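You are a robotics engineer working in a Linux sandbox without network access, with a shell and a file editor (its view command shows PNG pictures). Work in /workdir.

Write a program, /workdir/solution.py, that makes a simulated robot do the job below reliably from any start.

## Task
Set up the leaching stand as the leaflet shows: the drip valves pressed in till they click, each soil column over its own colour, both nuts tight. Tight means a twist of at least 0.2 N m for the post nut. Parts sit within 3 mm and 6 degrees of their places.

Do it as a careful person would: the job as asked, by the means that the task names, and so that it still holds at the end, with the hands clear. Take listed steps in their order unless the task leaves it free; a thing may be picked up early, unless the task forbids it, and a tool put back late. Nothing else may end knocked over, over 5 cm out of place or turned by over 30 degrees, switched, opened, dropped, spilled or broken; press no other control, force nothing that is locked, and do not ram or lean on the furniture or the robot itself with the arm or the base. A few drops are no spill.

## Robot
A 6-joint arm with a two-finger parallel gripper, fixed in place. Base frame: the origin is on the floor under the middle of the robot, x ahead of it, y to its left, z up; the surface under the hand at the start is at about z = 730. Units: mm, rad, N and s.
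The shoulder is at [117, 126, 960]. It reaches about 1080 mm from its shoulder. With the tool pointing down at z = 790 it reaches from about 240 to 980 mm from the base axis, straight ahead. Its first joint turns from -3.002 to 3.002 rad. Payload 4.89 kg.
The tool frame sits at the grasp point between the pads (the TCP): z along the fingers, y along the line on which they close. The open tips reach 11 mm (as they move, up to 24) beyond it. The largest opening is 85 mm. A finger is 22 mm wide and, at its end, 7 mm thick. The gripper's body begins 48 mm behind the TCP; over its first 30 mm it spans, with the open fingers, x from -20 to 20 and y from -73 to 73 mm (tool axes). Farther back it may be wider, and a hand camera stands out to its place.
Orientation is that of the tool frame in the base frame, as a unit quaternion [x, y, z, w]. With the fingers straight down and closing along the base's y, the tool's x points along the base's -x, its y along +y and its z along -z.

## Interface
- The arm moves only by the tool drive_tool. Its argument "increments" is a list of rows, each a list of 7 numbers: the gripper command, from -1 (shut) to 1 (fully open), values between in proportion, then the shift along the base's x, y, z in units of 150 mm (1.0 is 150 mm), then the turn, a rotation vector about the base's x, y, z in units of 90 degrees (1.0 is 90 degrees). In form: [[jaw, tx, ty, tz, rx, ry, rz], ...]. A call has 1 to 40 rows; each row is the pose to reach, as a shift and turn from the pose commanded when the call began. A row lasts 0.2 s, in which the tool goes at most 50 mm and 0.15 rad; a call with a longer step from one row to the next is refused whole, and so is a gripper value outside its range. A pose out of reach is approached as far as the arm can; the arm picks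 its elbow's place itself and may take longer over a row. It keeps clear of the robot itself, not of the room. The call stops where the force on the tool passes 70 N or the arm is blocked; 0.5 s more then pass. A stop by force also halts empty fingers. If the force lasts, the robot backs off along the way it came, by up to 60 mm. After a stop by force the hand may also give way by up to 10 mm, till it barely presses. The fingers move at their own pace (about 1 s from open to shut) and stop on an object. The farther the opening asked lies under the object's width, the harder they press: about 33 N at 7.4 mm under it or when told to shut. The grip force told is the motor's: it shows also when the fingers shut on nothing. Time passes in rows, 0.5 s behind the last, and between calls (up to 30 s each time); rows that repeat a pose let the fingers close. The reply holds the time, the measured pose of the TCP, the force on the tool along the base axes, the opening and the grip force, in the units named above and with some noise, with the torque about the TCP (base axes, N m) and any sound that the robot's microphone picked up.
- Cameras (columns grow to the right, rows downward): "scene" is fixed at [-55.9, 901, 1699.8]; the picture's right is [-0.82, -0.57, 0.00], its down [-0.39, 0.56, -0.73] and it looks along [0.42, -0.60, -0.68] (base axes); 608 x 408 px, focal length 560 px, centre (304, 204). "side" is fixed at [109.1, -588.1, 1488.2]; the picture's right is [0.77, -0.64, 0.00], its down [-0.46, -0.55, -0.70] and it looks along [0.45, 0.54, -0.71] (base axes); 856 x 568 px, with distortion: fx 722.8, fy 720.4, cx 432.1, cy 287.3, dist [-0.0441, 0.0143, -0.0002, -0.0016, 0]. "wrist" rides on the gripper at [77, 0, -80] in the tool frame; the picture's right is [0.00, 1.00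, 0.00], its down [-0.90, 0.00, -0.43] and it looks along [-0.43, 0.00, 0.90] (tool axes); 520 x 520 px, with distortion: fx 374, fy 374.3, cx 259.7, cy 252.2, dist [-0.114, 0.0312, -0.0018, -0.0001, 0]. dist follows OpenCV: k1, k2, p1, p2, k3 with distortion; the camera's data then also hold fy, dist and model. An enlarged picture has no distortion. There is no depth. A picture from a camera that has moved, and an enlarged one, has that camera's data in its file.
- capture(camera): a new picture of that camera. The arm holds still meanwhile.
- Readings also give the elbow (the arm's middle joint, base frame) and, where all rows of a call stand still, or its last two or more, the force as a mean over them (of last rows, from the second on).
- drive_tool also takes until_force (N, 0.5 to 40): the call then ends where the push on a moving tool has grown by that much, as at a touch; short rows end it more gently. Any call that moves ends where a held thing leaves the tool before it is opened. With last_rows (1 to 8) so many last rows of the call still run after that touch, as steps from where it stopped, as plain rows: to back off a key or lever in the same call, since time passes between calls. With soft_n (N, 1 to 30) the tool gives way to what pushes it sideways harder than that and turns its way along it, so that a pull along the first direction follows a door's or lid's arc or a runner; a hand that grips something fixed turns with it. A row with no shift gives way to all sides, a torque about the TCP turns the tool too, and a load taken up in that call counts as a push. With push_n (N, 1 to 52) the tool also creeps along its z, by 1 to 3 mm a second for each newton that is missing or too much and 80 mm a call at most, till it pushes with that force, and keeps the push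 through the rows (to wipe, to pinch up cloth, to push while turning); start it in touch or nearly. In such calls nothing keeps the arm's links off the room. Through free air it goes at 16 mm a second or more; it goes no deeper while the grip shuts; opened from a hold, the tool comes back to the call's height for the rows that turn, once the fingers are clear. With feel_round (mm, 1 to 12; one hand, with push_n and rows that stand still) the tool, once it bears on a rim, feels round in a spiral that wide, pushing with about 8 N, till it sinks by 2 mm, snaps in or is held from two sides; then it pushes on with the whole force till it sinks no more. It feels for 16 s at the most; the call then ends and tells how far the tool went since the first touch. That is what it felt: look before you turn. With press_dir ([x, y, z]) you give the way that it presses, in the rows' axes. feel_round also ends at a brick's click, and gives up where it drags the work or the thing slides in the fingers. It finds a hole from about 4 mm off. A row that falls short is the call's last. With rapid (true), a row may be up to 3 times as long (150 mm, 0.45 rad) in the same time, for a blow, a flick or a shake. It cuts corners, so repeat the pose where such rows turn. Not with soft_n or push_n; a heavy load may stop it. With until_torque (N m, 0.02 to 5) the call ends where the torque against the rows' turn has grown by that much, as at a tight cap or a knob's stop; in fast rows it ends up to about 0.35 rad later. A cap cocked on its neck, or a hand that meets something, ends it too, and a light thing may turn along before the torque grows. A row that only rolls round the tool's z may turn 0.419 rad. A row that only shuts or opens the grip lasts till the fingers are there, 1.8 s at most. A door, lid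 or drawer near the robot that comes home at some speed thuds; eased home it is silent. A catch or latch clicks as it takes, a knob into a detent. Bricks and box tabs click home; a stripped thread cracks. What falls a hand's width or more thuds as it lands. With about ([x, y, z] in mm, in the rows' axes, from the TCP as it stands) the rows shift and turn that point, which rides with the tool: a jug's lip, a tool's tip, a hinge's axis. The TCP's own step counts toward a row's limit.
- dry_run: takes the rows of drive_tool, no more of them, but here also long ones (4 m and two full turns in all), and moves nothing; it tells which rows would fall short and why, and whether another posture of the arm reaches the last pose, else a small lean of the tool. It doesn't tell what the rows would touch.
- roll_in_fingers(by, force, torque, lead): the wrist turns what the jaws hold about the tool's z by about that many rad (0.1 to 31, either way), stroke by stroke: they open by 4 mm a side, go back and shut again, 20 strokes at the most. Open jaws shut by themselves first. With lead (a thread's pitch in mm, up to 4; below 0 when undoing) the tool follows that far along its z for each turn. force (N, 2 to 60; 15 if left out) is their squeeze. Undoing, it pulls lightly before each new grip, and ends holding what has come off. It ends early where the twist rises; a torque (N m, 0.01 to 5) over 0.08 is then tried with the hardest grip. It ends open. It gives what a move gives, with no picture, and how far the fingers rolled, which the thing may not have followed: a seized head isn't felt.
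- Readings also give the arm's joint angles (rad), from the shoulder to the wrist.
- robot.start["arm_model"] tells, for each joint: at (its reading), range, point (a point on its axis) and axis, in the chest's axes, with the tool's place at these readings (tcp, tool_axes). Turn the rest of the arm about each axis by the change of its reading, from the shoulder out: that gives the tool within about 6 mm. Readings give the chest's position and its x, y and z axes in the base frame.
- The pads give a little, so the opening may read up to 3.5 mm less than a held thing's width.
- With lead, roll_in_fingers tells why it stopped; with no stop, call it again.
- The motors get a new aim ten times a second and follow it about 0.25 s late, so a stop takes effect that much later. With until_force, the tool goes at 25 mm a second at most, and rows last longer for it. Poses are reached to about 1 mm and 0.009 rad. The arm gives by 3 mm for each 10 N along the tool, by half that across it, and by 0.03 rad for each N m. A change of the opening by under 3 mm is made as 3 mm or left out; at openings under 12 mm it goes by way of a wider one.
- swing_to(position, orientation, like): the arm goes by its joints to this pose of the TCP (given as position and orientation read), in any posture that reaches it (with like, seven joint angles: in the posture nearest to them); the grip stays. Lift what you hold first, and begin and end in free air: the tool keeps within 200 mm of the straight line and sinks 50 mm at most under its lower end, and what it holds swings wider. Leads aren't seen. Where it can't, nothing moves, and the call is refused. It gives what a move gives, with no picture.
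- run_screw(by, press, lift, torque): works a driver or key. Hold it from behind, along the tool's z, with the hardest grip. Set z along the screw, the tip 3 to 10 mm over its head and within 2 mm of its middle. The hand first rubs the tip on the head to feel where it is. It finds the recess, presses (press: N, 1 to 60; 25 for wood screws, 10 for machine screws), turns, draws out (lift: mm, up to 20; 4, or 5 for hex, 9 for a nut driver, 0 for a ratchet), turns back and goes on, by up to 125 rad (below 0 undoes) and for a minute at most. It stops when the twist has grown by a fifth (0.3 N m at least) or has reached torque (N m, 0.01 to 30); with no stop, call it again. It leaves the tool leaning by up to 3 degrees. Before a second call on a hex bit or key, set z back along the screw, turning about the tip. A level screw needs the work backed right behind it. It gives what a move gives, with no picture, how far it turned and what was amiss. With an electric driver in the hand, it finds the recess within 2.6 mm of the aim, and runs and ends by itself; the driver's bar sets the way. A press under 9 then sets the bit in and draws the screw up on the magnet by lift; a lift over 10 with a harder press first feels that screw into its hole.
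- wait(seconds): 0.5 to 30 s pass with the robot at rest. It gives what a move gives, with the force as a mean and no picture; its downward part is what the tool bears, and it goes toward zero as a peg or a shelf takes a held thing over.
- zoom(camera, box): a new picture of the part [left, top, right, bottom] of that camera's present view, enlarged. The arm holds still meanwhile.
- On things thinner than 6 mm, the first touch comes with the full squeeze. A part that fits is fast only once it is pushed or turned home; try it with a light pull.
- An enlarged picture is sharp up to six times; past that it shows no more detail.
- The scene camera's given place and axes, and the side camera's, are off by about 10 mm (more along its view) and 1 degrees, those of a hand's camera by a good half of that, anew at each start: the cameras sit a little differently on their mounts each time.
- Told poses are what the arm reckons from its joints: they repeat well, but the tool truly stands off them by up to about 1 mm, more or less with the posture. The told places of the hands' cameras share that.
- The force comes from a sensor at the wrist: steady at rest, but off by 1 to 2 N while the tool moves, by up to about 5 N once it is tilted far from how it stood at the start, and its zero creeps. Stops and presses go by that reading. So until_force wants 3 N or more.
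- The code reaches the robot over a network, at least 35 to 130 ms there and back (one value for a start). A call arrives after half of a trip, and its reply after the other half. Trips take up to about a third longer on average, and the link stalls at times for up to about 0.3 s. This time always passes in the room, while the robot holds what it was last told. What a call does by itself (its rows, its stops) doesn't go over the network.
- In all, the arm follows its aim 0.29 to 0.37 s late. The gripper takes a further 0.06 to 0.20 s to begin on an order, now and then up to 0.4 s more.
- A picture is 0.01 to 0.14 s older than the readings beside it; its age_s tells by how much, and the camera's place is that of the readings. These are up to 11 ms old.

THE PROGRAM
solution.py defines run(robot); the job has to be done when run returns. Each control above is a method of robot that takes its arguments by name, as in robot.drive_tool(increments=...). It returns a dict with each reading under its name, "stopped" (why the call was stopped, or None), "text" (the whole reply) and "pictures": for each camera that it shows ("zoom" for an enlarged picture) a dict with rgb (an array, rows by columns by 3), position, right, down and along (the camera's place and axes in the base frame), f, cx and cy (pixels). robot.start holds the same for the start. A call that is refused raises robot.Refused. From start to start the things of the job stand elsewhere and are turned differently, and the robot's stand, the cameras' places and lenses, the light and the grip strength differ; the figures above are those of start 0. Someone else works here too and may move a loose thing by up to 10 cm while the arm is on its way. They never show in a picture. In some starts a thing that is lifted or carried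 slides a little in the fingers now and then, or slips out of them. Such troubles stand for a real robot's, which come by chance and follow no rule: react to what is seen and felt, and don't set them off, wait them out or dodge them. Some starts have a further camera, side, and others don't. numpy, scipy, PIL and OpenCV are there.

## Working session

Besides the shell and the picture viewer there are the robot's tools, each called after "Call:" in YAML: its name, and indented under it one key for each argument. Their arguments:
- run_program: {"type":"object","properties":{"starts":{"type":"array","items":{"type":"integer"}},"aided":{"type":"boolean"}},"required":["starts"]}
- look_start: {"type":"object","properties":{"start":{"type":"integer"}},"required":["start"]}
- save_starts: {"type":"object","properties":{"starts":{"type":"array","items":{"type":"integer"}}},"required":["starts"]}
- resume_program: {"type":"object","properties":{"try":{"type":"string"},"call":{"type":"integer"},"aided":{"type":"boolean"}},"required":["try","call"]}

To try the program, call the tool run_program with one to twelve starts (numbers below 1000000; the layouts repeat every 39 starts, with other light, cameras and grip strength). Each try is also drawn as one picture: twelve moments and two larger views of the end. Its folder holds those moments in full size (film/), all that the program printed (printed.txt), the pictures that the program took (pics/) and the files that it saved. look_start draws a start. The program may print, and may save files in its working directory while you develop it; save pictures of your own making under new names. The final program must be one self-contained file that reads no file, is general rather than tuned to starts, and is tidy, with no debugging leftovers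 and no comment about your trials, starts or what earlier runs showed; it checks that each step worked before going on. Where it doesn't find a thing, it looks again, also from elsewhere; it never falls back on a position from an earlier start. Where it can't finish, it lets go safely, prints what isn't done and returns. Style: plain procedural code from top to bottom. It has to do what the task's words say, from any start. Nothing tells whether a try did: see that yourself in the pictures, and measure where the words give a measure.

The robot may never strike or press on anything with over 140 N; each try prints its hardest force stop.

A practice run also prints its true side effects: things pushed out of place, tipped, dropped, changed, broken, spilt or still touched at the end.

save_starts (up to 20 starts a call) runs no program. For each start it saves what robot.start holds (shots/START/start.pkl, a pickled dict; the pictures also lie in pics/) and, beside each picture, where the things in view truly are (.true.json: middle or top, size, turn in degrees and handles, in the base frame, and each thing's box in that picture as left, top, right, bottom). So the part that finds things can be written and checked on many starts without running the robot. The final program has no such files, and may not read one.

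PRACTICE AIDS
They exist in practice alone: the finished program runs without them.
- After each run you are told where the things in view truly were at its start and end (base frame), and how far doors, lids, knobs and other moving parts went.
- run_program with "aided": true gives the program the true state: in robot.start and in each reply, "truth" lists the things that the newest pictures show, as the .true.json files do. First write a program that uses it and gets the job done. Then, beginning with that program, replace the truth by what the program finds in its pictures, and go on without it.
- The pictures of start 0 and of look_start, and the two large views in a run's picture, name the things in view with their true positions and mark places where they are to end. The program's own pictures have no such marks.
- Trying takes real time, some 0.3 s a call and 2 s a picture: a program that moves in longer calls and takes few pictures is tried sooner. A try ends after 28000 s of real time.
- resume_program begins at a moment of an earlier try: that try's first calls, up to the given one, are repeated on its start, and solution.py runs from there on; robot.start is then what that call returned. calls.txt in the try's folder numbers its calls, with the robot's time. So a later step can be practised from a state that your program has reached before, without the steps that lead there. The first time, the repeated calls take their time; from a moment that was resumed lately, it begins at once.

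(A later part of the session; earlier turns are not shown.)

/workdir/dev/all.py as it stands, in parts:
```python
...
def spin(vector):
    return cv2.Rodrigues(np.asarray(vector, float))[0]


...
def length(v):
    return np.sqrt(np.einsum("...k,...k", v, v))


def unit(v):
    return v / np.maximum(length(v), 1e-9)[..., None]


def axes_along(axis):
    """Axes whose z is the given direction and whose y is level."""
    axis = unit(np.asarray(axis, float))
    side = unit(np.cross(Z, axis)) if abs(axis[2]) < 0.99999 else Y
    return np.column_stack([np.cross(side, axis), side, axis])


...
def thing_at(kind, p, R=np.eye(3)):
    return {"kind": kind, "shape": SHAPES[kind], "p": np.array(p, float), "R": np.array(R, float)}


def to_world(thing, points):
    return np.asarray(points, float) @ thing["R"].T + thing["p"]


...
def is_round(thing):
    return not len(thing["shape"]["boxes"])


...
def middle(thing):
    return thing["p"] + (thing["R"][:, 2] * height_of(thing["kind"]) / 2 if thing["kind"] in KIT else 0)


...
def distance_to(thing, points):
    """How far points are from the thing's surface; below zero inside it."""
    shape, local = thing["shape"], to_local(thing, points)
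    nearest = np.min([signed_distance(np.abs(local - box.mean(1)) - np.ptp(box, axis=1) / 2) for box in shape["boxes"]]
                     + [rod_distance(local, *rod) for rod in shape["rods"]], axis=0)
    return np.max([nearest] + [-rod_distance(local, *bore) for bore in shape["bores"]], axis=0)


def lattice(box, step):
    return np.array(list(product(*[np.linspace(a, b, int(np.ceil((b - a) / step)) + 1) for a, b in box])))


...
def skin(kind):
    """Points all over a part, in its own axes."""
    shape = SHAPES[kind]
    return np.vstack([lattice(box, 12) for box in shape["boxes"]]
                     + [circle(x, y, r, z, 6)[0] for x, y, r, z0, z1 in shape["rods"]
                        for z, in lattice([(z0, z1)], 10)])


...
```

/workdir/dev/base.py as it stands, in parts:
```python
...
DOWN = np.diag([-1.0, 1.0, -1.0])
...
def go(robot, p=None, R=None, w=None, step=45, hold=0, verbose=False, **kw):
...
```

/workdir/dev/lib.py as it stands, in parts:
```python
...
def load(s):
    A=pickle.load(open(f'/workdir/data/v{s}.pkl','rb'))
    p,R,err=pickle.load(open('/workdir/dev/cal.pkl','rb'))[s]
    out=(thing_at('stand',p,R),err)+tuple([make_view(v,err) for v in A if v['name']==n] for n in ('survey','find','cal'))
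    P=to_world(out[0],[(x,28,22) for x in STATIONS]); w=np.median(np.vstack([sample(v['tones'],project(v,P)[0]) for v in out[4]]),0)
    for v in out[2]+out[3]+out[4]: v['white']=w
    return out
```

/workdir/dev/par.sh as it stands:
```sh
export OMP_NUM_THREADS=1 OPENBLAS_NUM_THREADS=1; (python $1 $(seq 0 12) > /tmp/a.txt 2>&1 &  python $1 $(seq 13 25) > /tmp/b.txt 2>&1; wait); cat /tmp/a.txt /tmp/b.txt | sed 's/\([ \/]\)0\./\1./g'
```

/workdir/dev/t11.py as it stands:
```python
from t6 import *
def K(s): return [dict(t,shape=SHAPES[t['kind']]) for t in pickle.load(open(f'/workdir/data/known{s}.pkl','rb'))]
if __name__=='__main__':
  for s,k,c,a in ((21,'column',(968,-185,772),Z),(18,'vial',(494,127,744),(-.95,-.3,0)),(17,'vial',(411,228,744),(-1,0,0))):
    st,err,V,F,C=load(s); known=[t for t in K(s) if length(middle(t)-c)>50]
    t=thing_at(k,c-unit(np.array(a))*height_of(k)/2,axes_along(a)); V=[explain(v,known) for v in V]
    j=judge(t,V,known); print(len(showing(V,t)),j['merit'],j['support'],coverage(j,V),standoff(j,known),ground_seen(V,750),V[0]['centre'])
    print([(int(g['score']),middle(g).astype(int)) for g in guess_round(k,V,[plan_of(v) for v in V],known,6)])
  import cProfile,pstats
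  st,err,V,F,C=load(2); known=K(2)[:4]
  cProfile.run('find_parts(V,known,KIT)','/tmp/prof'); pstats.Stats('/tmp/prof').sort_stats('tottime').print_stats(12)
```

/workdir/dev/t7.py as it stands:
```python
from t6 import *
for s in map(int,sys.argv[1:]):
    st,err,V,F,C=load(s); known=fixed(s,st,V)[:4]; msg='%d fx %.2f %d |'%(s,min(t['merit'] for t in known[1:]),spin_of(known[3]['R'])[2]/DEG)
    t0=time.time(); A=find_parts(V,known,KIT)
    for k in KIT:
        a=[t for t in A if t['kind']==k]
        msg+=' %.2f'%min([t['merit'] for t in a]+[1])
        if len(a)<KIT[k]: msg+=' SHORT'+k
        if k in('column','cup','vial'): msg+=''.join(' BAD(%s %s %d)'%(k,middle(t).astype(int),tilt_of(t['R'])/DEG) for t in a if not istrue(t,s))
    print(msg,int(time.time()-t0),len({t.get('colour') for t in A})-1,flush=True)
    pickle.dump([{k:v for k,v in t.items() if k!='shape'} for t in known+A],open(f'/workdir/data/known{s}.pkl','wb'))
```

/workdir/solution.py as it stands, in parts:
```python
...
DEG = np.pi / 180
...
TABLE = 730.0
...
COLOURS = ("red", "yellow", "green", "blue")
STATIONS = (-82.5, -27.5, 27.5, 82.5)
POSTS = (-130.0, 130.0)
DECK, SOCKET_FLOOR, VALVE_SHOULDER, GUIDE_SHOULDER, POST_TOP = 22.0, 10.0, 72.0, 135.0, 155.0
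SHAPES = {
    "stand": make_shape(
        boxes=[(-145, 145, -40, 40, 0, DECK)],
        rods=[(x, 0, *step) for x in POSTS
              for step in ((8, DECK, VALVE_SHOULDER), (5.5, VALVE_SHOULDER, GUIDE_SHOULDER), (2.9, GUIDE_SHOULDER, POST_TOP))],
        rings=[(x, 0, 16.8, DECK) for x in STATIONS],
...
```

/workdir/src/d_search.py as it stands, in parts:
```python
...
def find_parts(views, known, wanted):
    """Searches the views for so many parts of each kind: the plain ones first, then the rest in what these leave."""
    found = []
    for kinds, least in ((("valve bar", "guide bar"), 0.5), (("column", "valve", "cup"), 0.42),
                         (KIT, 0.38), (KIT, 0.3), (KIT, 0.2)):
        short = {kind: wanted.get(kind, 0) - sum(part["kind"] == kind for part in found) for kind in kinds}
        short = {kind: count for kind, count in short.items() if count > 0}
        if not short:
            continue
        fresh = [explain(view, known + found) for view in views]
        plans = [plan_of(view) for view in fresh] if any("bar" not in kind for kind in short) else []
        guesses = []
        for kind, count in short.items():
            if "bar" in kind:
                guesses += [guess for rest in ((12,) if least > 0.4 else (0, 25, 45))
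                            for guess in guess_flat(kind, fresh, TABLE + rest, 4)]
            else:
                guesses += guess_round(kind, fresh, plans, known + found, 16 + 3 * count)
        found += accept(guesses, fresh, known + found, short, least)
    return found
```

```bash
cd /workdir
python - <<'EOF'
import pickle,numpy as np
for s in (0,5,11,21):
    d=pickle.load(open(f'shots/{s}/start.pkl','rb')); w=d['pictures']['wrist']
    print(d['chest position'],d['position'],d['orientation'],{k:(np.round(v,2).tolist() if k!='model' else v) for k,v in w.items() if k in('f','cx','cy','position','along','dist')},w['rgb'].shape)
EOF
cat > src/e_reach.py <<'EOF'
# ---------------------------------------------------------------- the arm, the hand and the room that they need

ARM_BASE = np.array([60.0, 0.0, 960.0])
UPPER_ARM, FOREARM, WRIST_ASIDE, WRIST_LINK, HAND_LENGTH = 425.0, 392.0, 134.0, 100.0, 242.0
JOINT_RANGES = np.array([(-2.0, 2.0), (-1.2, 1.8), (0.3, 2.72), (-0.9, 4.55), (0.35, 2.8), (-2.97, 2.97)])
CAMERA_PLACE = np.array([77.0, 0.0, -80.0])
CAMERA_AXES = np.array([[0, 1, 0], [-0.9027, 0, -0.4303], [-0.4303, 0, 0.9027]]).T
FAR = 30.0


def posture(p, R):
    """For tool poses: the joint angles, their least margin to the ends of their ranges, and points along the arm."""
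    tool_x, tool_z = R[..., 0], R[..., 2]
    wrist = p - HAND_LENGTH * tool_z - ARM_BASE
    base = np.arctan2(wrist[:, 1], wrist[:, 0]) - np.arcsin(WRIST_ASIDE / np.maximum(length(wrist[:, :2]), 135))
    ahead = np.column_stack([np.cos(base), np.sin(base), 0 * base])
    aside = np.cross(Z, ahead)
    pitch = np.arctan2(-(tool_z * ahead).sum(1), -tool_z[:, 2])
    link = np.cos(pitch)[:, None] * ahead - np.outer(np.sin(pitch), Z)
    knuckle = wrist - WRIST_LINK * link
    out, up = (knuckle * ahead).sum(1), knuckle[:, 2]
    bend = np.arccos(((out ** 2 + up ** 2 - UPPER_ARM ** 2 - FOREARM ** 2) / (2 * UPPER_ARM * FOREARM)).clip(-1, 1))
    lift = np.arctan2(out, up) - np.arctan2(FOREARM * np.sin(bend), UPPER_ARM + FOREARM * np.cos(bend))
    roll = np.arctan2((tool_x * np.cross(link, tool_z)).sum(1), -(tool_x * link).sum(1))
    joints = np.column_stack([base, lift, bend, lift + bend - pitch, np.arccos((tool_z * aside).sum(1).clip(-1, 1)), roll])
    margin = np.minimum(joints - JOINT_RANGES[:, 0], JOINT_RANGES[:, 1] - joints).min(1)
    elbow = UPPER_ARM * (np.sin(lift)[:, None] * ahead + np.outer(np.cos(lift), Z))
    chain = [elbow, knuckle - WRIST_ASIDE * aside, knuckle, wrist]
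    points = [a + share * (b - a) for a, b in zip(chain, chain[1:]) for share in (0.5, 0.75, 1.0)]
    return joints, margin, np.stack(points, 1) + ARM_BASE


def tip_reach(width):
    """How far the fingertips reach beyond the grasp point at this opening."""
    return np.sqrt(57.5 ** 2 - (width / 2 - 5.7) ** 2) - 33


def finger_boxes(width):
    half, tip = width / 2, tip_reach(width)
    boxes = [(11, half, half + 7.5, tip - 38, tip), (8, half + 7, half + 13.5, tip - 42, tip - 6),
             (14.5, half + 2, half + 30, tip - 60, tip - 41), (19.5, 0, 55 + half / 3, -75, tip - 58)]
    return [(-x, x, *sorted((side * y0, side * y1)), z0, z1) for x, y0, y1, z0, z1 in boxes for side in (-1, 1)]


@lru_cache(None)
def hand_balls(opening, shut):
    """Balls (x, y, z, r) that cover the hand, with the room that its pads sweep as they shut to the given width."""
    boxes = np.reshape(finger_boxes(opening), (-1, 3, 2))
    boxes[:2, 2, 1] = tip_reach(shut)
    boxes[0, 1, 1], boxes[1, 1, 0] = -shut / 2 - 3, shut / 2 + 3
    boxes[4:] += (5, -5)
    groups = [(lattice(box, step), r) for box, step, r in zip(boxes, (5, 5, 8, 8, 11, 11, 16, 16), (0, 0, 0, 0, 7, 7, 9, 9))]
    groups += [([(0, 0, -95)], 34), ([(0, 0, -118), (0, 0, -140), (0, 0, -165)], 47), ([(0, 0, -195), (0, 0, -275)], 58),
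               ([(-38, y, z) for y in (-10, 10) for z in (-96, -115)], 24), ([(0, -55, -90), (0, 55, -90)], 26),
               ([(83, 0, -94)], 25), ([(64, 0, -108), (46, 0, -118)], 20), ([(30, 0, -25), (45, 0, -42), (60, 0, -60)], -6)]
    return np.vstack([np.column_stack([centres, np.full(len(centres), r)]) for centres, r in groups])


def clearance(p, R, balls, things):
    """For tool poses: how far the balls that ride with the tool, and the arm, keep from the table and the things."""
    arm = posture(p, R)[2]
    points = np.hstack([balls[:, :3] @ R.transpose(0, 2, 1) + p[:, None], arm])
    radii = np.broadcast_to(np.r_[balls[:, 3], np.full(arm.shape[1], 80.0)], points.shape[:2])
    bottoms = points[..., 2] - radii
    gaps = np.minimum(bottoms - TABLE, FAR)
    for thing in things:
        corners = to_world(thing, skin(thing["kind"]))
        low, high = corners.min(0), corners.max(0)
        rows, columns = np.nonzero(bottoms < high[2] + FAR)
        near = length(np.maximum(np.maximum(low - points[rows, columns], points[rows, columns] - high), 0))
        near = near - radii[rows, columns] < np.maximum(gaps.min(1)[rows], 0.1)
        near = rows[near], columns[near]
        gaps[near] = np.minimum(gaps[near], distance_to(thing, points[near]) - radii[near])
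    return gaps.min(1)


def tool_tilt(R):
    return np.arccos((-R[..., 2, 2]).clip(-1, 1))


def strain(p, R, headroom):
    """A cost of tool poses for leaning and for nearing the arm's limits, there and so far above."""
    margin = np.minimum(posture(p, R)[1], posture(p + headroom * Z, R)[1])
    cost = (tool_tilt(R) / (45 * DEG)) ** 2 + np.maximum(0.25 - margin, 0) * 3
    return np.where(margin > 0.03, cost, np.inf)


def crowding(p, R, balls, things):
    """A cost of tool poses for coming near things, there and on the way straight down to them."""
    cost = np.full(len(p), np.inf)
    free = np.flatnonzero(clearance(p, R, balls, things) > 0.7)
    gap = np.full(len(free), FAR)
    for rise in (3, 12, 28, 50, 80) if len(free) else ():
        gap = np.minimum(gap, clearance(p[free] + rise * Z, R[free], balls, things))
    cost[free] = np.where(gap > 0.7, np.maximum(5 - gap, 0) ** 2 / 4 + np.maximum(12 - gap, 0) / 30, np.inf)
    return cost


# ---------------------------------------------------------------- grasps

# For round parts: the radius and the span along the axis of what the pads take, and how far down the pads may reach.
GRIPS = {"vial": (15, 2, 55, (17, 23, 29, 35, 41)), "valve": (10, 16, 32, (5, 8, 10.5, 13, 16.5, 20)),
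         "nut": (13.4, 5, 15, (-3, 0, 3)), "column": (12, 8, 83, (20, 35, 48, 54, 60, 66)),
         "cup": (18, 10, 40, (5, 11, 17, 23))}
# The height of each part's origin on the stand, what takes it, and the heights over that at which it enters and is let go.
SEATS = {"vial": (9, "stand", 13, 0), "valve bar": (VALVE_SHOULDER, "stand", 83, 0), "valve": (68, "valve bar", 16, 8.5),
         "guide bar": (GUIDE_SHOULDER, "stand", 20, 0), "nut": (145, "guide bar", 10, 5.5),
         "column": (102, "guide bar", 43, 0), "cup": (175, "column", 10, 0)}


def grip_width(kind):
    return 2 * GRIPS[kind][0] if kind in GRIPS else np.ptp(SHAPES[kind]["boxes"][0, 1])


@lru_cache(None)
def holds(kind):
    """Ways to hold a part: the tool's place and axes in the part's axes, and a cost for how insecure each is."""
    tip = tip_reach(grip_width(kind))
    if kind not in GRIPS:
        return [(np.array([x, 0, tip + low]), DOWN, abs(x) / 20 + max(low, 0) / 3)
                for x in (0, -15, 15, -30, 30, -55, 55) for low in (-2.5, 0, 2, 4)]
    radius, bottom, top, lows = GRIPS[kind]
    pad = np.array([(x, 0, z) for x in (-11, 11) for z in (tip - 38, tip)])
    line = np.outer(np.arange(bottom + 0.25, top, 0.5), Z)
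    ways = []
    for slant, low in product(np.arange(-165, 181, 15) * DEG, lows):
        R = spin(slant * Y) @ DOWN
        corners = pad @ R.T
        forward = 1 if R[0, 2] > 0 else -1
        centred = 11 * abs(np.cos(slant)) + 13 * abs(np.sin(slant))
        for beyond in sorted({min(centred, limit) for limit in (radius - 4.5, radius - 2, centred)}):
            along = low - corners[:, 2].min() if abs(slant) < 110 * DEG else top + bottom - low - corners[:, 2].max()
            p = np.array([forward * (beyond - (forward * corners[:, 0]).max()), 0, along])
            touch = (line - p) @ R
            contact = 0.5 * np.sum((np.abs(touch[:, 0]) < 11) & (touch[:, 2] < tip) & (touch[:, 2] > tip - 38))
            share = contact / min(top - bottom, 26)
            if share > 0.55:
                ways.append((p, R, 3 * max(1 - share, 0) + 0.25 * max(9 - beyond, 0) + 0.002 * (top - low)))
    return ways


def grasps(part, things):
    """Free grasps of a part, roughly from the best on: each with its cost, hold, tool pose and opening."""
    kind, width = part["kind"], grip_width(part["kind"])
    frame = axes_along(part["R"][:, 2]) if is_round(part) else part["R"]
    turns = [frame @ spin(angle * DEG * Z) for angle in range(0, 360, 10 if is_round(part) else 180)]
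    ways = list(product(range(len(holds(kind))), turns, (18, 10, 6)))
    p = np.array([part["p"] + turn @ holds(kind)[k][0] for k, turn, _ in ways])
    R = np.array([turn @ holds(kind)[k][1] for k, turn, _ in ways])
    prior = strain(p, R, 120) + [holds(kind)[k][2] + 25 / play ** 2 for k, _, play in ways] + 8 * R[:, 2, 1] ** 2
    order = [k for k in np.argsort(prior) if prior[k] < 12 and tool_tilt(R[k]) < 64 * DEG]
    for first in range(0, len(order), 90):
        found = []
        for play in (18, 10, 6):
            batch = np.array([k for k in order[first:first + 90] if ways[k][2] == play], int)
            balls = hand_balls(width + play, width)
            batch = batch[clearance(p[batch], R[batch], balls[balls[:, 3] > 7], [part]) > 0]
            costs = prior[batch] + crowding(p[batch], R[batch], balls, things)
            found += [{"cost": cost, "bound": prior[order[first]], "hold": ways[k][0], "p": p[k], "R": R[k],
                       "opening": width + play} for k, cost in zip(batch, costs) if cost < np.inf]
        yield from sorted(found, key=lambda grasp: grasp["cost"])


def best_release(hold_p, hold_R, goal, things):
    """The best tool pose that brings a part, held in the given way, to the goal; it may turn about its own axis."""
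    width = grip_width(goal["kind"])
    turns = np.array([goal["R"] @ spin(angle * DEG * Z) for angle in range(0, 360, 10 if is_round(goal) else 180)])
    p, R = goal["p"] + turns @ hold_p, turns @ hold_R
    sight = unit(goal["p"] - p - R @ CAMERA_PLACE)
    prior = strain(p, R, 90) + 8 * R[:, 2, 1] ** 2 + 0.5 * length(sight[:, :2]) ** 2
    batch = np.flatnonzero((prior < 12) & (tool_tilt(R) < 80 * DEG))
    best = {"cost": np.inf}
    for play in (14, 7):
        costs = prior[batch] + 15 / play ** 2 + crowding(p[batch], R[batch], hand_balls(width + play, width), things)
        if len(batch) and costs.min() < best["cost"]:
            k = batch[costs.argmin()]
            best = {"cost": costs.min(), "p": p[k], "R": R[k], "opening": width + play, "goal": goal}
    return best


def plan_move(part, goals, things):
    """The best grasp of a part together with its release at one of the goals, or None."""
    best, least, releases = None, np.inf, {}
    for grasp in grasps(part, things):
        if grasp["bound"] + 0.3 > least:
            break
        if grasp["cost"] + 0.3 > least:
            continue
        if grasp["hold"] not in releases:
            hold = holds(part["kind"])[grasp["hold"]]
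            releases[grasp["hold"]] = min((best_release(*hold[:2], goal, things) for goal in goals),
                                          key=lambda release: release["cost"])
        release = releases[grasp["hold"]]
        if grasp["cost"] + release["cost"] < least:
            best, least = (grasp, release), grasp["cost"] + release["cost"]
    return best


def seat_of(stand, kind, x, raised=0.0):
    return dict(thing_at(kind, to_world(stand, (x, 0, SEATS[kind][0] + raised)), stand["R"]), station=x)


EOF
cd dev; cat > t13.py <<'EOF'
from t11 import *
ORDER=(('vial',STATIONS),('valve bar',(0,)),('valve',STATIONS),('guide bar',(0,)),('nut',POSTS),('column',STATIONS),('cup',STATIONS))
for s in map(int,sys.argv[1:]):
    W=K(s); st=W[0]; msg='%d:'%s; t00=time.time()
    for kind,xs in ORDER:
        xs=list(xs); parts=sorted([t for t in W if t['kind']==kind],key=lambda t:t['R'][2,2]); fails=0
        while parts:
            t=parts.pop(0); others=[o for o in W if o is not t]
            X_=[STATIONS[COLOURS.index(t['colour'])]] if kind=='column' else xs
            t0=time.time(); pl=plan_move(t,[seat_of(st,kind,x,SEATS[kind][3]) for x in X_],others)
            if pl is None and fails<len(parts): parts.append(t); fails+=1; continue
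            fails=0
            if pl is None:
                g=next(grasps(t,others),None); msg+=' [%s %s %s]'%(kind,middle(t).astype(int),'NOGRASP' if g is None else 'relay%.1f'%g['cost']); x=X_[0]
            else:
                g,r=pl; x=r['goal']['station']
                if g['cost']+r['cost']>5.5: msg+=' (%s %.1f/%d %.1f/%d)'%(kind,g['cost'],tool_tilt(g['R'])/DEG,r['cost'],tool_tilt(r['R'])/DEG)
            if x in xs: xs.remove(x)
            W=others+[seat_of(st,kind,x)]
    print(msg,int(time.time()-t00),flush=True)
EOF
OPENBLAS_NUM_THREADS=1 timeout 500 python t13.py 0 1
```

```text
[-0.1, -0.0, 960.0] [497.9, -49.9, 979.0] [-0.001, 1.0, 0.0, 0.0] {'position': [421.1, -50.7, 1058.9], 'along': [0.43, 0.0, -0.9], 'f': 374.0, 'cx': 259.7, 'cy': 252.2, 'dist': [-0.11, 0.03, -0.0, -0.0, 0.0]} (520, 520, 3)
[-0.1, -0.0, 960.0] [410.7, -371.1, 978.7] [-0.001, 1.0, 0.0, 0.0] {'position': [334.0, -371.8, 1058.8], 'along': [0.43, -0.0, -0.9], 'f': 374.0, 'cx': 259.7, 'cy': 252.2, 'dist': [-0.11, 0.03, -0.0, -0.0, 0.0]} (520, 520, 3)
[-0.0, 0.1, 960.0] [398.2, 221.9, 1010.2] [0.001, 1.0, 0.0, -0.001] {'position': [321.3, 221.3, 1090.1], 'along': [0.43, -0.0, -0.9], 'f': 374.0, 'cx': 259.7, 'cy': 252.2, 'dist': [-0.11, 0.03, -0.0, -0.0, 0.0]} (520, 520, 3)
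[0.0, -0.0, 959.9] [596.0, -74.8, 1015.5] [0.0, 1.0, 0.0, 0.0] {'position': [519.0, -75.4, 1095.4], 'along': [0.43, 0.0, -0.9], 'f': 374.0, 'cx': 259.7, 'cy': 252.2, 'dist': [-0.11, 0.03, -0.0, -0.0, 0.0]} (520, 520, 3)
0: [vial [743 344 743] relay0.8] [valve [ 646 -277  747] NOGRASP] 140
1: [vial [731 256 744] relay0.8] [valve [ 441 -206  746] relay1.2] [valve [ 641 -292  746] NOGRASP] 128
```

```bash
cd /workdir && ls -la . src dev data | head -120 && wc -l src/*.py
```

```text
.:
total 68
drwxr-xr-x  9 agent agent  4096 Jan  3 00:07 .
drwxr-xr-x 22 root  root   4096 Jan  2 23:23 ..
drwxr-xr-x  2 agent agent  4096 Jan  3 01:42 data
drwxr-xr-x  2 agent agent  4096 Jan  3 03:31 dev
drwxr-xr-x  2 agent agent  4096 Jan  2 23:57 pics
drwxr-xr-x 37 agent agent  4096 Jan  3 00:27 runs
drwxr-xr-x 28 agent agent  4096 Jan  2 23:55 shots
-rw-r--r--  1 agent agent 27455 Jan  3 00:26 solution.py
drwxr-xr-x  2 agent agent  4096 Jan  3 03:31 src
drwxr-xr-x  3 agent agent  4096 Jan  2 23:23 start0

data:
total 550488
drwxr-xr-x 2 agent agent     4096 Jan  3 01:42 .
drwxr-xr-x 9 agent agent     4096 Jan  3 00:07 ..
-rw-r--r-- 1 agent agent     1330 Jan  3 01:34 fixed0.pkl
-rw-r--r-- 1 agent agent     1330 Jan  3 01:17 fixed1.pkl
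-rw-r--r-- 1 agent agent     1330 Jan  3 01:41 fixed10.pkl
-rw-r--r-- 1 agent agent     1330 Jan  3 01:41 fixed11.pkl
-rw-r--r-- 1 agent agent     1330 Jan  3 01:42 fixed12.pkl
-rw-r--r-- 1 agent agent     1330 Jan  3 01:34 fixed13.pkl
-rw-r--r-- 1 agent agent     1330 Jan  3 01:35 fixed14.pkl
-rw-r--r-- 1 agent agent     1330 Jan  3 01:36 fixed15.pkl
-rw-r--r-- 1 agent agent     1330 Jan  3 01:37 fixed16.pkl
-rw-r--r-- 1 agent agent     1330 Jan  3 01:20 fixed17.pkl
-rw-r--r-- 1 agent agent     1330 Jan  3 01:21 fixed18.pkl
-rw-r--r-- 1 agent agent     1330 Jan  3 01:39 fixed19.pkl
-rw-r--r-- 1 agent agent     1330 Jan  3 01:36 fixed2.pkl
-rw-r--r-- 1 agent agent     1330 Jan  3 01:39 fixed20.pkl
-rw-r--r-- 1 agent agent     1330 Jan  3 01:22 fixed21.pkl
-rw-r--r-- 1 agent agent     1330 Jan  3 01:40 fixed22.pkl
-rw-r--r-- 1 agent agent     1330 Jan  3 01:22 fixed23.pkl
-rw-r--r-- 1 agent agent     1330 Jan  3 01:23 fixed24.pkl
-rw-r--r-- 1 agent agent     1330 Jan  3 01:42 fixed25.pkl
-rw-r--r-- 1 agent agent     1330 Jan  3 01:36 fixed3.pkl
-rw-r--r-- 1 agent agent     1330 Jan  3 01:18 fixed4.pkl
-rw-r--r-- 1 agent agent     1330 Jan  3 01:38 fixed5.pkl
-rw-r--r-- 1 agent agent     1330 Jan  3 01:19 fixed6.pkl
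-rw-r--r-- 1 agent agent     1330 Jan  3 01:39 fixed7.pkl
-rw-r--r-- 1 agent agent     1330 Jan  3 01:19 fixed8.pkl
-rw-r--r-- 1 agent agent     1330 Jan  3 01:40 fixed9.pkl
-rw-r--r-- 1 agent agent     5873 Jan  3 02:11 known0.pkl
-rw-r--r-- 1 agent agent     5882 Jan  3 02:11 known1.pkl
-rw-r--r-- 1 agent agent     5882 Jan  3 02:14 known10.pkl
-rw-r--r-- 1 agent agent     5864 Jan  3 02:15 known11.pkl
-rw-r--r-- 1 agent agent     5882 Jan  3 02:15 known12.pkl
-rw-r--r-- 1 agent agent     5864 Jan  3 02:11 known13.pkl
-rw-r--r-- 1 agent agent     5864 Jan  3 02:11 known14.pkl
-rw-r--r-- 1 agent agent     5882 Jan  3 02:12 known15.pkl
-rw-r--r-- 1 agent agent     5882 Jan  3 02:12 known16.pkl
-rw-r--r-- 1 agent agent     5882 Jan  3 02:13 known17.pkl
-rw-r--r-- 1 agent agent     5882 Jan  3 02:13 known18.pkl
-rw-r--r-- 1 agent agent     5882 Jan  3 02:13 known19.pkl
-rw-r--r-- 1 agent agent     5882 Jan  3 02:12 known2.pkl
-rw-r--r-- 1 agent agent     5882 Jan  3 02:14 known20.pkl
-rw-r--r-- 1 agent agent     5873 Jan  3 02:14 known21.pkl
-rw-r--r-- 1 agent agent     5873 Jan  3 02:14 known22.pkl
-rw-r--r-- 1 agent agent     5882 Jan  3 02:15 known23.pkl
-rw-r--r-- 1 agent agent     5864 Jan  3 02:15 known24.pkl
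-rw-r--r-- 1 agent agent     5873 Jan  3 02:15 known25.pkl
-rw-r--r-- 1 agent agent     5882 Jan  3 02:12 known3.pkl
-rw-r--r-- 1 agent agent     5882 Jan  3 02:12 known4.pkl
-rw-r--r-- 1 agent agent     5864 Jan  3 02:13 known5.pkl
-rw-r--r-- 1 agent agent     5882 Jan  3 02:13 known6.pkl
-rw-r--r-- 1 agent agent     5882 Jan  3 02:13 known7.pkl
-rw-r--r-- 1 agent agent     5864 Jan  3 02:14 known8.pkl
-rw-r--r-- 1 agent agent     5882 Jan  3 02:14 known9.pkl
-rw-r--r-- 1 agent agent 20293392 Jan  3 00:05 v0.pkl
-rw-r--r-- 1 agent agent 21916847 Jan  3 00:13 v1.pkl
-rw-r--r-- 1 agent agent 21916847 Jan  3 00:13 v10.pkl
-rw-r--r-- 1 agent agent 21105118 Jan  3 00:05 v11.pkl
-rw-r--r-- 1 agent agent 21916847 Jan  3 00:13 v12.pkl
-rw-r--r-- 1 agent agent 21916847 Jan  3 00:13 v13.pkl
-rw-r--r-- 1 agent agent 21916847 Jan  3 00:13 v14.pkl
-rw-r--r-- 1 agent agent 21916847 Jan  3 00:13 v15.pkl
-rw-r--r-- 1 agent agent 21916847 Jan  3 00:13 v16.pkl
-rw-r--r-- 1 agent agent 21916847 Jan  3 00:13 v17.pkl
-rw-r--r-- 1 agent agent 21916847 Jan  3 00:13 v18.pkl
-rw-r--r-- 1 agent agent 21916847 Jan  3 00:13 v19.pkl
-rw-r--r-- 1 agent agent 21916847 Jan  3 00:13 v2.pkl
-rw-r--r-- 1 agent agent 21916847 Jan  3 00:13 v20.pkl
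-rw-r--r-- 1 agent agent 21916847 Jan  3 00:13 v21.pkl
-rw-r--r-- 1 agent agent 21105118 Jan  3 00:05 v22.pkl
-rw-r--r-- 1 agent agent 21916847 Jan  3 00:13 v23.pkl
-rw-r--r-- 1 agent agent 21105121 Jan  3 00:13 v24.pkl
-rw-r--r-- 1 agent agent 21105118 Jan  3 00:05 v25.pkl
-rw-r--r-- 1 agent agent 21916847 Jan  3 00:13 v3.pkl
-rw-r--r-- 1 agent agent 21916847 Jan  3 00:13 v4.pkl
-rw-r--r-- 1 agent agent 21916847 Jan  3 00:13 v5.pkl
-rw-r--r-- 1 agent agent 21105118 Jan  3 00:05 v6.pkl
-rw-r--r-- 1 agent agent 21916847 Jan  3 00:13 v7.pkl
-rw-r--r-- 1 agent agent 21105118 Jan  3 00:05 v8.pkl
-rw-r--r-- 1 agent agent 21916847 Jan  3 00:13 v9.pkl

dev:
total 184
drwxr-xr-x 2 agent agent  4096 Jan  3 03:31 .
drwxr-xr-x 9 agent agent  4096 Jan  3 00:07 ..
-rw-r--r-- 1 agent agent 47189 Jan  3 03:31 all.py
-rw-r--r-- 1 agent agent  3832 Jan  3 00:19 base.py
-rw-r--r-- 1 agent agent   377 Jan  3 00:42 cache.py
-rw-r--r-- 1 agent agent  6362 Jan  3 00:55 cal.pkl
-rw-r--r-- 1 agent agent  2245 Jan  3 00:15 e1.py
-rw-r--r-- 1 agent agent  1156 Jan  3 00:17 e2.py
-rw-r--r-- 1 agent agent  1096 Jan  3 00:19 e3.py
-rw-r--r-- 1 agent agent  2094 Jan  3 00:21 e4.py
-rw-r--r-- 1 agent agent  1539 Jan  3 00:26 e5.py
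-rw-r--r-- 1 agent agent  1836 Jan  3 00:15 exp_common.py
-rw-r--r-- 1 agent agent  5455 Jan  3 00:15 exp_data.py
-rw-r--r-- 1 agent agent  2745 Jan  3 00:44 lib.py
-rwxr-xr-x 1 agent agent   105 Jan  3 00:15 mk.sh
-rw-r--r-- 1 agent agent   824 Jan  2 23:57 mont.py
-rw-r--r-- 1 agent agent  1039 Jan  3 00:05 ortho.py
-rw-r--r-- 1 agent agent   197 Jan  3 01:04 par.sh
-rw-r--r-- 1 agent agent  3065 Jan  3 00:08 t1.py
-rw-r--r-- 1 agent agent  1352 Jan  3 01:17 t10.py
-rw-r--r-- 1 agent agent   890 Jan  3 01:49 t11.py
   95 src/a_shapes.py
  108 src/b_kit.py
  204 src/c_fit.py
  291 src/d_search.py
  202 src/e_reach.py
  900 total
```

```bash
cd /workdir && cat src/a_shapes.py src/b_kit.py
```

```text
"""Sets up the soil leaching stand: vials, valve bar, drip valves, guide bar, nuts, columns, cups.

Everything is found with the wrist camera, by fitting the outlines of known shapes to picture edges.
A thing is a dict with its kind, its place p and its axes R; lengths are in mm, angles in rad.
"""
from functools import lru_cache
from itertools import product

import cv2
import numpy as np
from numpy.lib.stride_tricks import sliding_window_view
from scipy.spatial.transform import Rotation

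# ---------------------------------------------------------------- geometry

X, Y, Z = np.eye(3)
DOWN = np.diag([-1.0, 1.0, -1.0])
DEG = np.pi / 180


def spin(vector):
    return cv2.Rodrigues(np.asarray(vector, float))[0]


def spin_of(R):
    return Rotation.from_matrix(R).as_rotvec()


def length(v):
    return np.sqrt(np.einsum("...k,...k", v, v))


def unit(v):
    return v / np.maximum(length(v), 1e-9)[..., None]


def axes_along(axis):
    """Axes whose z is the given direction and whose y is level."""
    axis = unit(np.asarray(axis, float))
    side = unit(np.cross(Z, axis)) if abs(axis[2]) < 0.99999 else Y
    return np.column_stack([np.cross(side, axis), side, axis])


def tilt_of(R):
    return np.arccos(np.clip(R[2, 2], -1, 1))


def thing_at(kind, p, R=np.eye(3)):
    return {"kind": kind, "shape": SHAPES[kind], "p": np.array(p, float), "R": np.array(R, float)}


def to_world(thing, points):
    return np.asarray(points, float) @ thing["R"].T + thing["p"]


def to_local(thing, points):
    return (np.asarray(points, float) - thing["p"]) @ thing["R"]


# ---------------------------------------------------------------- shapes

def rectangle(x0, x1, y0, y1, z, corner=0.0):
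    return [(x0 + corner, y, z, x1 - corner, y, z) for y in (y0, y1)] + \
           [(x, y0 + corner, z, x, y1 - corner, z) for x in (x0, x1)]


def circle(x, y, r, z, step):
    angle = np.linspace(0, 2 * np.pi, max(12, int(2 * np.pi * r / step)), endpoint=False)
    out = np.column_stack([np.cos(angle), np.sin(angle), 0 * angle])
    return out * r + (x, y, z), np.cross(Z, out)


def make_shape(rods=(), boxes=(), bores=(), rings=(), sunk=(), lines=(), tints=(), step=2.5):
    """Upright rods (x, y, r, z0, z1) and boxes (x0, x1, y0, y1, z0, z1) less their bores, with their visible edges:
    rings (x, y, r, z), rings sunk under a chamfer and lines (from, to), and coloured spots (x, y, z, tint)."""
    edges = [(np.zeros((0, 3)), np.zeros((0, 3)))] + [circle(*ring, min(step, 2.5)) for ring in sunk]
    sunk_count = sum(len(points) for points, _ in edges)
    edges += [circle(*ring, min(step, 2.5)) for ring in rings]
    for a, b in np.reshape(lines, (-1, 2, 3)):
        count = max(2, int(length(b - a) / step))
        edges.append((a + np.outer((np.arange(count) + 0.5) / count, b - a), np.tile(unit(b - a), (count, 1))))
    flanks = [(x, y, z, r, side) for x, y, r, z0, z1 in rods for side in (-1, 1)
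              for z in np.linspace(z0 + 1.6, z1 - 1.6, max(2, int((z1 - z0) / min(step, 2.5))))]
    return {"rods": np.reshape(rods, (-1, 5)).astype(float), "boxes": np.reshape(boxes, (-1, 3, 2)).astype(float),
            "points": np.vstack([e[0] for e in edges]), "tangents": np.vstack([e[1] for e in edges]),
            "bores": np.reshape(bores, (-1, 5)), "flanks": np.reshape(flanks, (-1, 5)), "sunk": sunk_count,
            "spots": np.reshape([t[:3] for t in tints], (-1, 3)).astype(float), "tints": [t[3] for t in tints]}


def turned_shape(steps, rings, tints=()):
    """A round part, standing on its origin, from steps (r, z0, z1), rings (r, z) and tinted rings (r, z, tint)."""
    return make_shape(rods=[(0, 0, *s) for s in steps], rings=[(0, 0, *r) for r in rings], step=2.0,
                      tints=[(*spot, tint) for r, z, tint in tints for spot in circle(0, 0, r, z, 20)[0][::2]])


TABLE = 730.0
MAT = 8.0
COLOURS = ("red", "yellow", "green", "blue")
STATIONS = (-82.5, -27.5, 27.5, 82.5)
POSTS = (-130.0, 130.0)
DECK, VALVE_SHOULDER, GUIDE_SHOULDER, POST_TOP = 22.0, 72.0, 135.0, 155.0
LEAFLET_LEAN = spin(30 * DEG * Y)
LEAFLET_PATCHES = (-48.5, -83.5, -118.5, -153.5)
MAT_TINTS = [(x, y, MAT, "slate") for x in range(-140, 141, 20) for y in (-110, -70, -30)]

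SHAPES = {
    "stand": make_shape(
        boxes=[(-145, 145, -40, 40, 0, DECK)],
        rods=[(x, 0, *step) for x in POSTS for step in
              ((8, DECK, VALVE_SHOULDER), (5.5, VALVE_SHOULDER, GUIDE_SHOULDER), (2.9, GUIDE_SHOULDER, POST_TOP))],
        bores=[(x, 0, 15.3, 9, 60) for x in STATIONS],
        rings=[(x, 0, 16.8, DECK) for x in STATIONS],
        sunk=[(x, 0, 15.3, DECK - 1.5) for x in STATIONS],
        lines=rectangle(-145, 145, -40, 40, DECK, 5)
        + [line for x in STATIONS for line in rectangle(x - 18, x + 18, -40, -24, DECK, 1)[1:]],
        tints=[(x + dx, -32, DECK, colour) for x, colour in zip(STATIONS, COLOURS) for dx in range(-14, 15, 4)]),
    "holder mat": make_shape(
        boxes=[(-149, 149, -120, 120, 0, MAT)],
        rods=[(x, y, r, MAT, top) for y in STATIONS for x, r, top in ((-44, 9.5, 26), (111, 17.6, 38))],
        bores=[(x, y, r, MAT, 70) for y in STATIONS for x, r in ((-44, 4.3), (111, 12.5))],
        rings=[(x, y, r, top) for y in STATIONS
               for x, r, top in ((-44, 9.5, 26), (-44, 4.3, 26), (111, 17.6, 38), (111, 12.5, 38))],
        lines=rectangle(-149, 149, -120, 120, MAT, 5), tints=MAT_TINTS, step=5),
    "rail mat": make_shape(
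        boxes=[(-149, 149, -120, 120, 0, MAT)] + [(x - 4, x + 4, -11, 111, MAT, 15) for x in (-56, 56)],
        lines=rectangle(-149, 149, -120, 120, MAT, 5)
        + [line for x in (-56, 56) for line in rectangle(x - 4, x + 4, -11, 111, 15)], tints=MAT_TINTS, step=5),
    "leaflet": make_shape(
        boxes=[(0, 60, -210, 210, 0, 297)],
        lines=[(0, -200, z, 0, 200, z) for z in (0, 8.5, 100, 181.5)] + [(0, y, 9, 0, y, 260) for y in (-209, 0, 209)]
        + [(0, -9, z, 0, -192, z) for z in (23, 76)],
        tints=[(0, y + dy, 29, colour) for y, colour in zip(LEAFLET_PATCHES, COLOURS) for dy in range(-8, 9, 2)],
        step=5),
    "valve bar": make_shape(
        boxes=[(-145, 145, -18, 18, 0, 12)],
        sunk=[(x, 0, 4.1, 10.9) for x in STATIONS] + [(x, 0, 5.8, 10.8) for x in POSTS],
        lines=rectangle(-100, 100, -16.4, -13, 12) + rectangle(-100, 100, 13, 16.4, 12)
        + [(k * 103, y, 12, k * 139, y, 12) for k in (-1, 1) for y in (-18, 18)]
        + [(x, -12, 12, x, 12, 12) for x in (-145, 145)]),
    "guide bar": make_shape(
        boxes=[(-145, 145, -20, 20, 0, 10)],
        sunk=[(x, 0, 12.3, 8.8) for x in STATIONS] + [(x, 0, 3.3, 8.8) for x in POSTS],
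        lines=rectangle(-145, 145, -20, 20, 10, 5)),
    "vial": make_shape(rods=[(0, 0, 15, 0, 55)], sunk=[(0, 0, 15.1, 51)], step=2.0,
                       rings=[(0, 0, 14.9, 1.2), (0, 0, 15.2, 44), (0, 0, 13, 55), (0, 0, 15, 55)]),
    "valve": turned_shape([(4, 0, 16), (10, 16, 32), (8.5, 32, 42)], [(3, 0), (10, 16), (10, 32), (8.5, 42)],
                          [(8.5, 20, "orange"), (6, 27, "orange")]),
    "nut": turned_shape([(8.5, 0, 5), (13.7, 5, 15)], [(13.7, 5), (13.7, 15), (3.3, 15), (8.5, 0), (3.3, 0)],
                        [(7, 10, "dark"), (11, 10, "dark")]),
    "column": turned_shape([(3, 0, 8), (12, 8, 83)], [(3, 0), (12, 8), (12, 43), (12, 83), (10, 83)],
                           [(8, z, "sleeve") for z in (50, 63, 78)]),
    "cup": turned_shape([(9.5, 0, 10), (18, 10, 40)], [(8, 0), (18, 10), (18, 40), (16, 40)]),
}
KIT = {"column": 4, "valve": 4, "cup": 4, "nut": 2, "vial": 4, "valve bar": 1, "guide bar": 1}


def is_round(thing):
    return not len(thing["shape"]["boxes"])


def height_of(kind):
    shape = SHAPES[kind]
    return max([*shape["rods"][:, 4], *shape["boxes"][:, 2, 1]])


def middle(thing):
    return thing["p"] + (thing["R"][:, 2] * height_of(thing["kind"]) / 2 if thing["kind"] in KIT else 0)


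def signed_distance(gaps):
    return length(np.maximum(gaps, 0)) + np.minimum(gaps.max(-1), 0)


def rod_distance(local, x, y, r, z0, z1):
    radial = np.hypot(local[..., 0] - x, local[..., 1] - y) - r
    return signed_distance(np.stack([radial, np.abs(local[..., 2] - (z0 + z1) / 2) - (z1 - z0) / 2], -1))


def distance_to(thing, points):
    """How far points are from the thing's surface; below zero inside it."""
    shape, local = thing["shape"], to_local(thing, points)
    nearest = np.min([signed_distance(np.abs(local - box.mean(1)) - np.ptp(box, axis=1) / 2) for box in shape["boxes"]]
                     + [rod_distance(local, *rod) for rod in shape["rods"]], axis=0)
    return np.max([nearest] + [-rod_distance(local, *bore) for bore in shape["bores"]], axis=0)


def lattice(box, step):
    return np.array(list(product(*[np.linspace(a, b, int(np.ceil((b - a) / step)) + 1) for a, b in box])))


@lru_cache(None)
def skin(kind):
    """Points all over a part, in its own axes."""
    shape = SHAPES[kind]
    return np.vstack([lattice(box, 12) for box in shape["boxes"]]
                     + [circle(x, y, r, z, 6)[0] for x, y, r, z0, z1 in shape["rods"]
                        for z, in lattice([(z0, z1)], 10)])


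def lowest(thing):
    return to_world(thing, skin(thing["kind"]))[:, 2].min()
```

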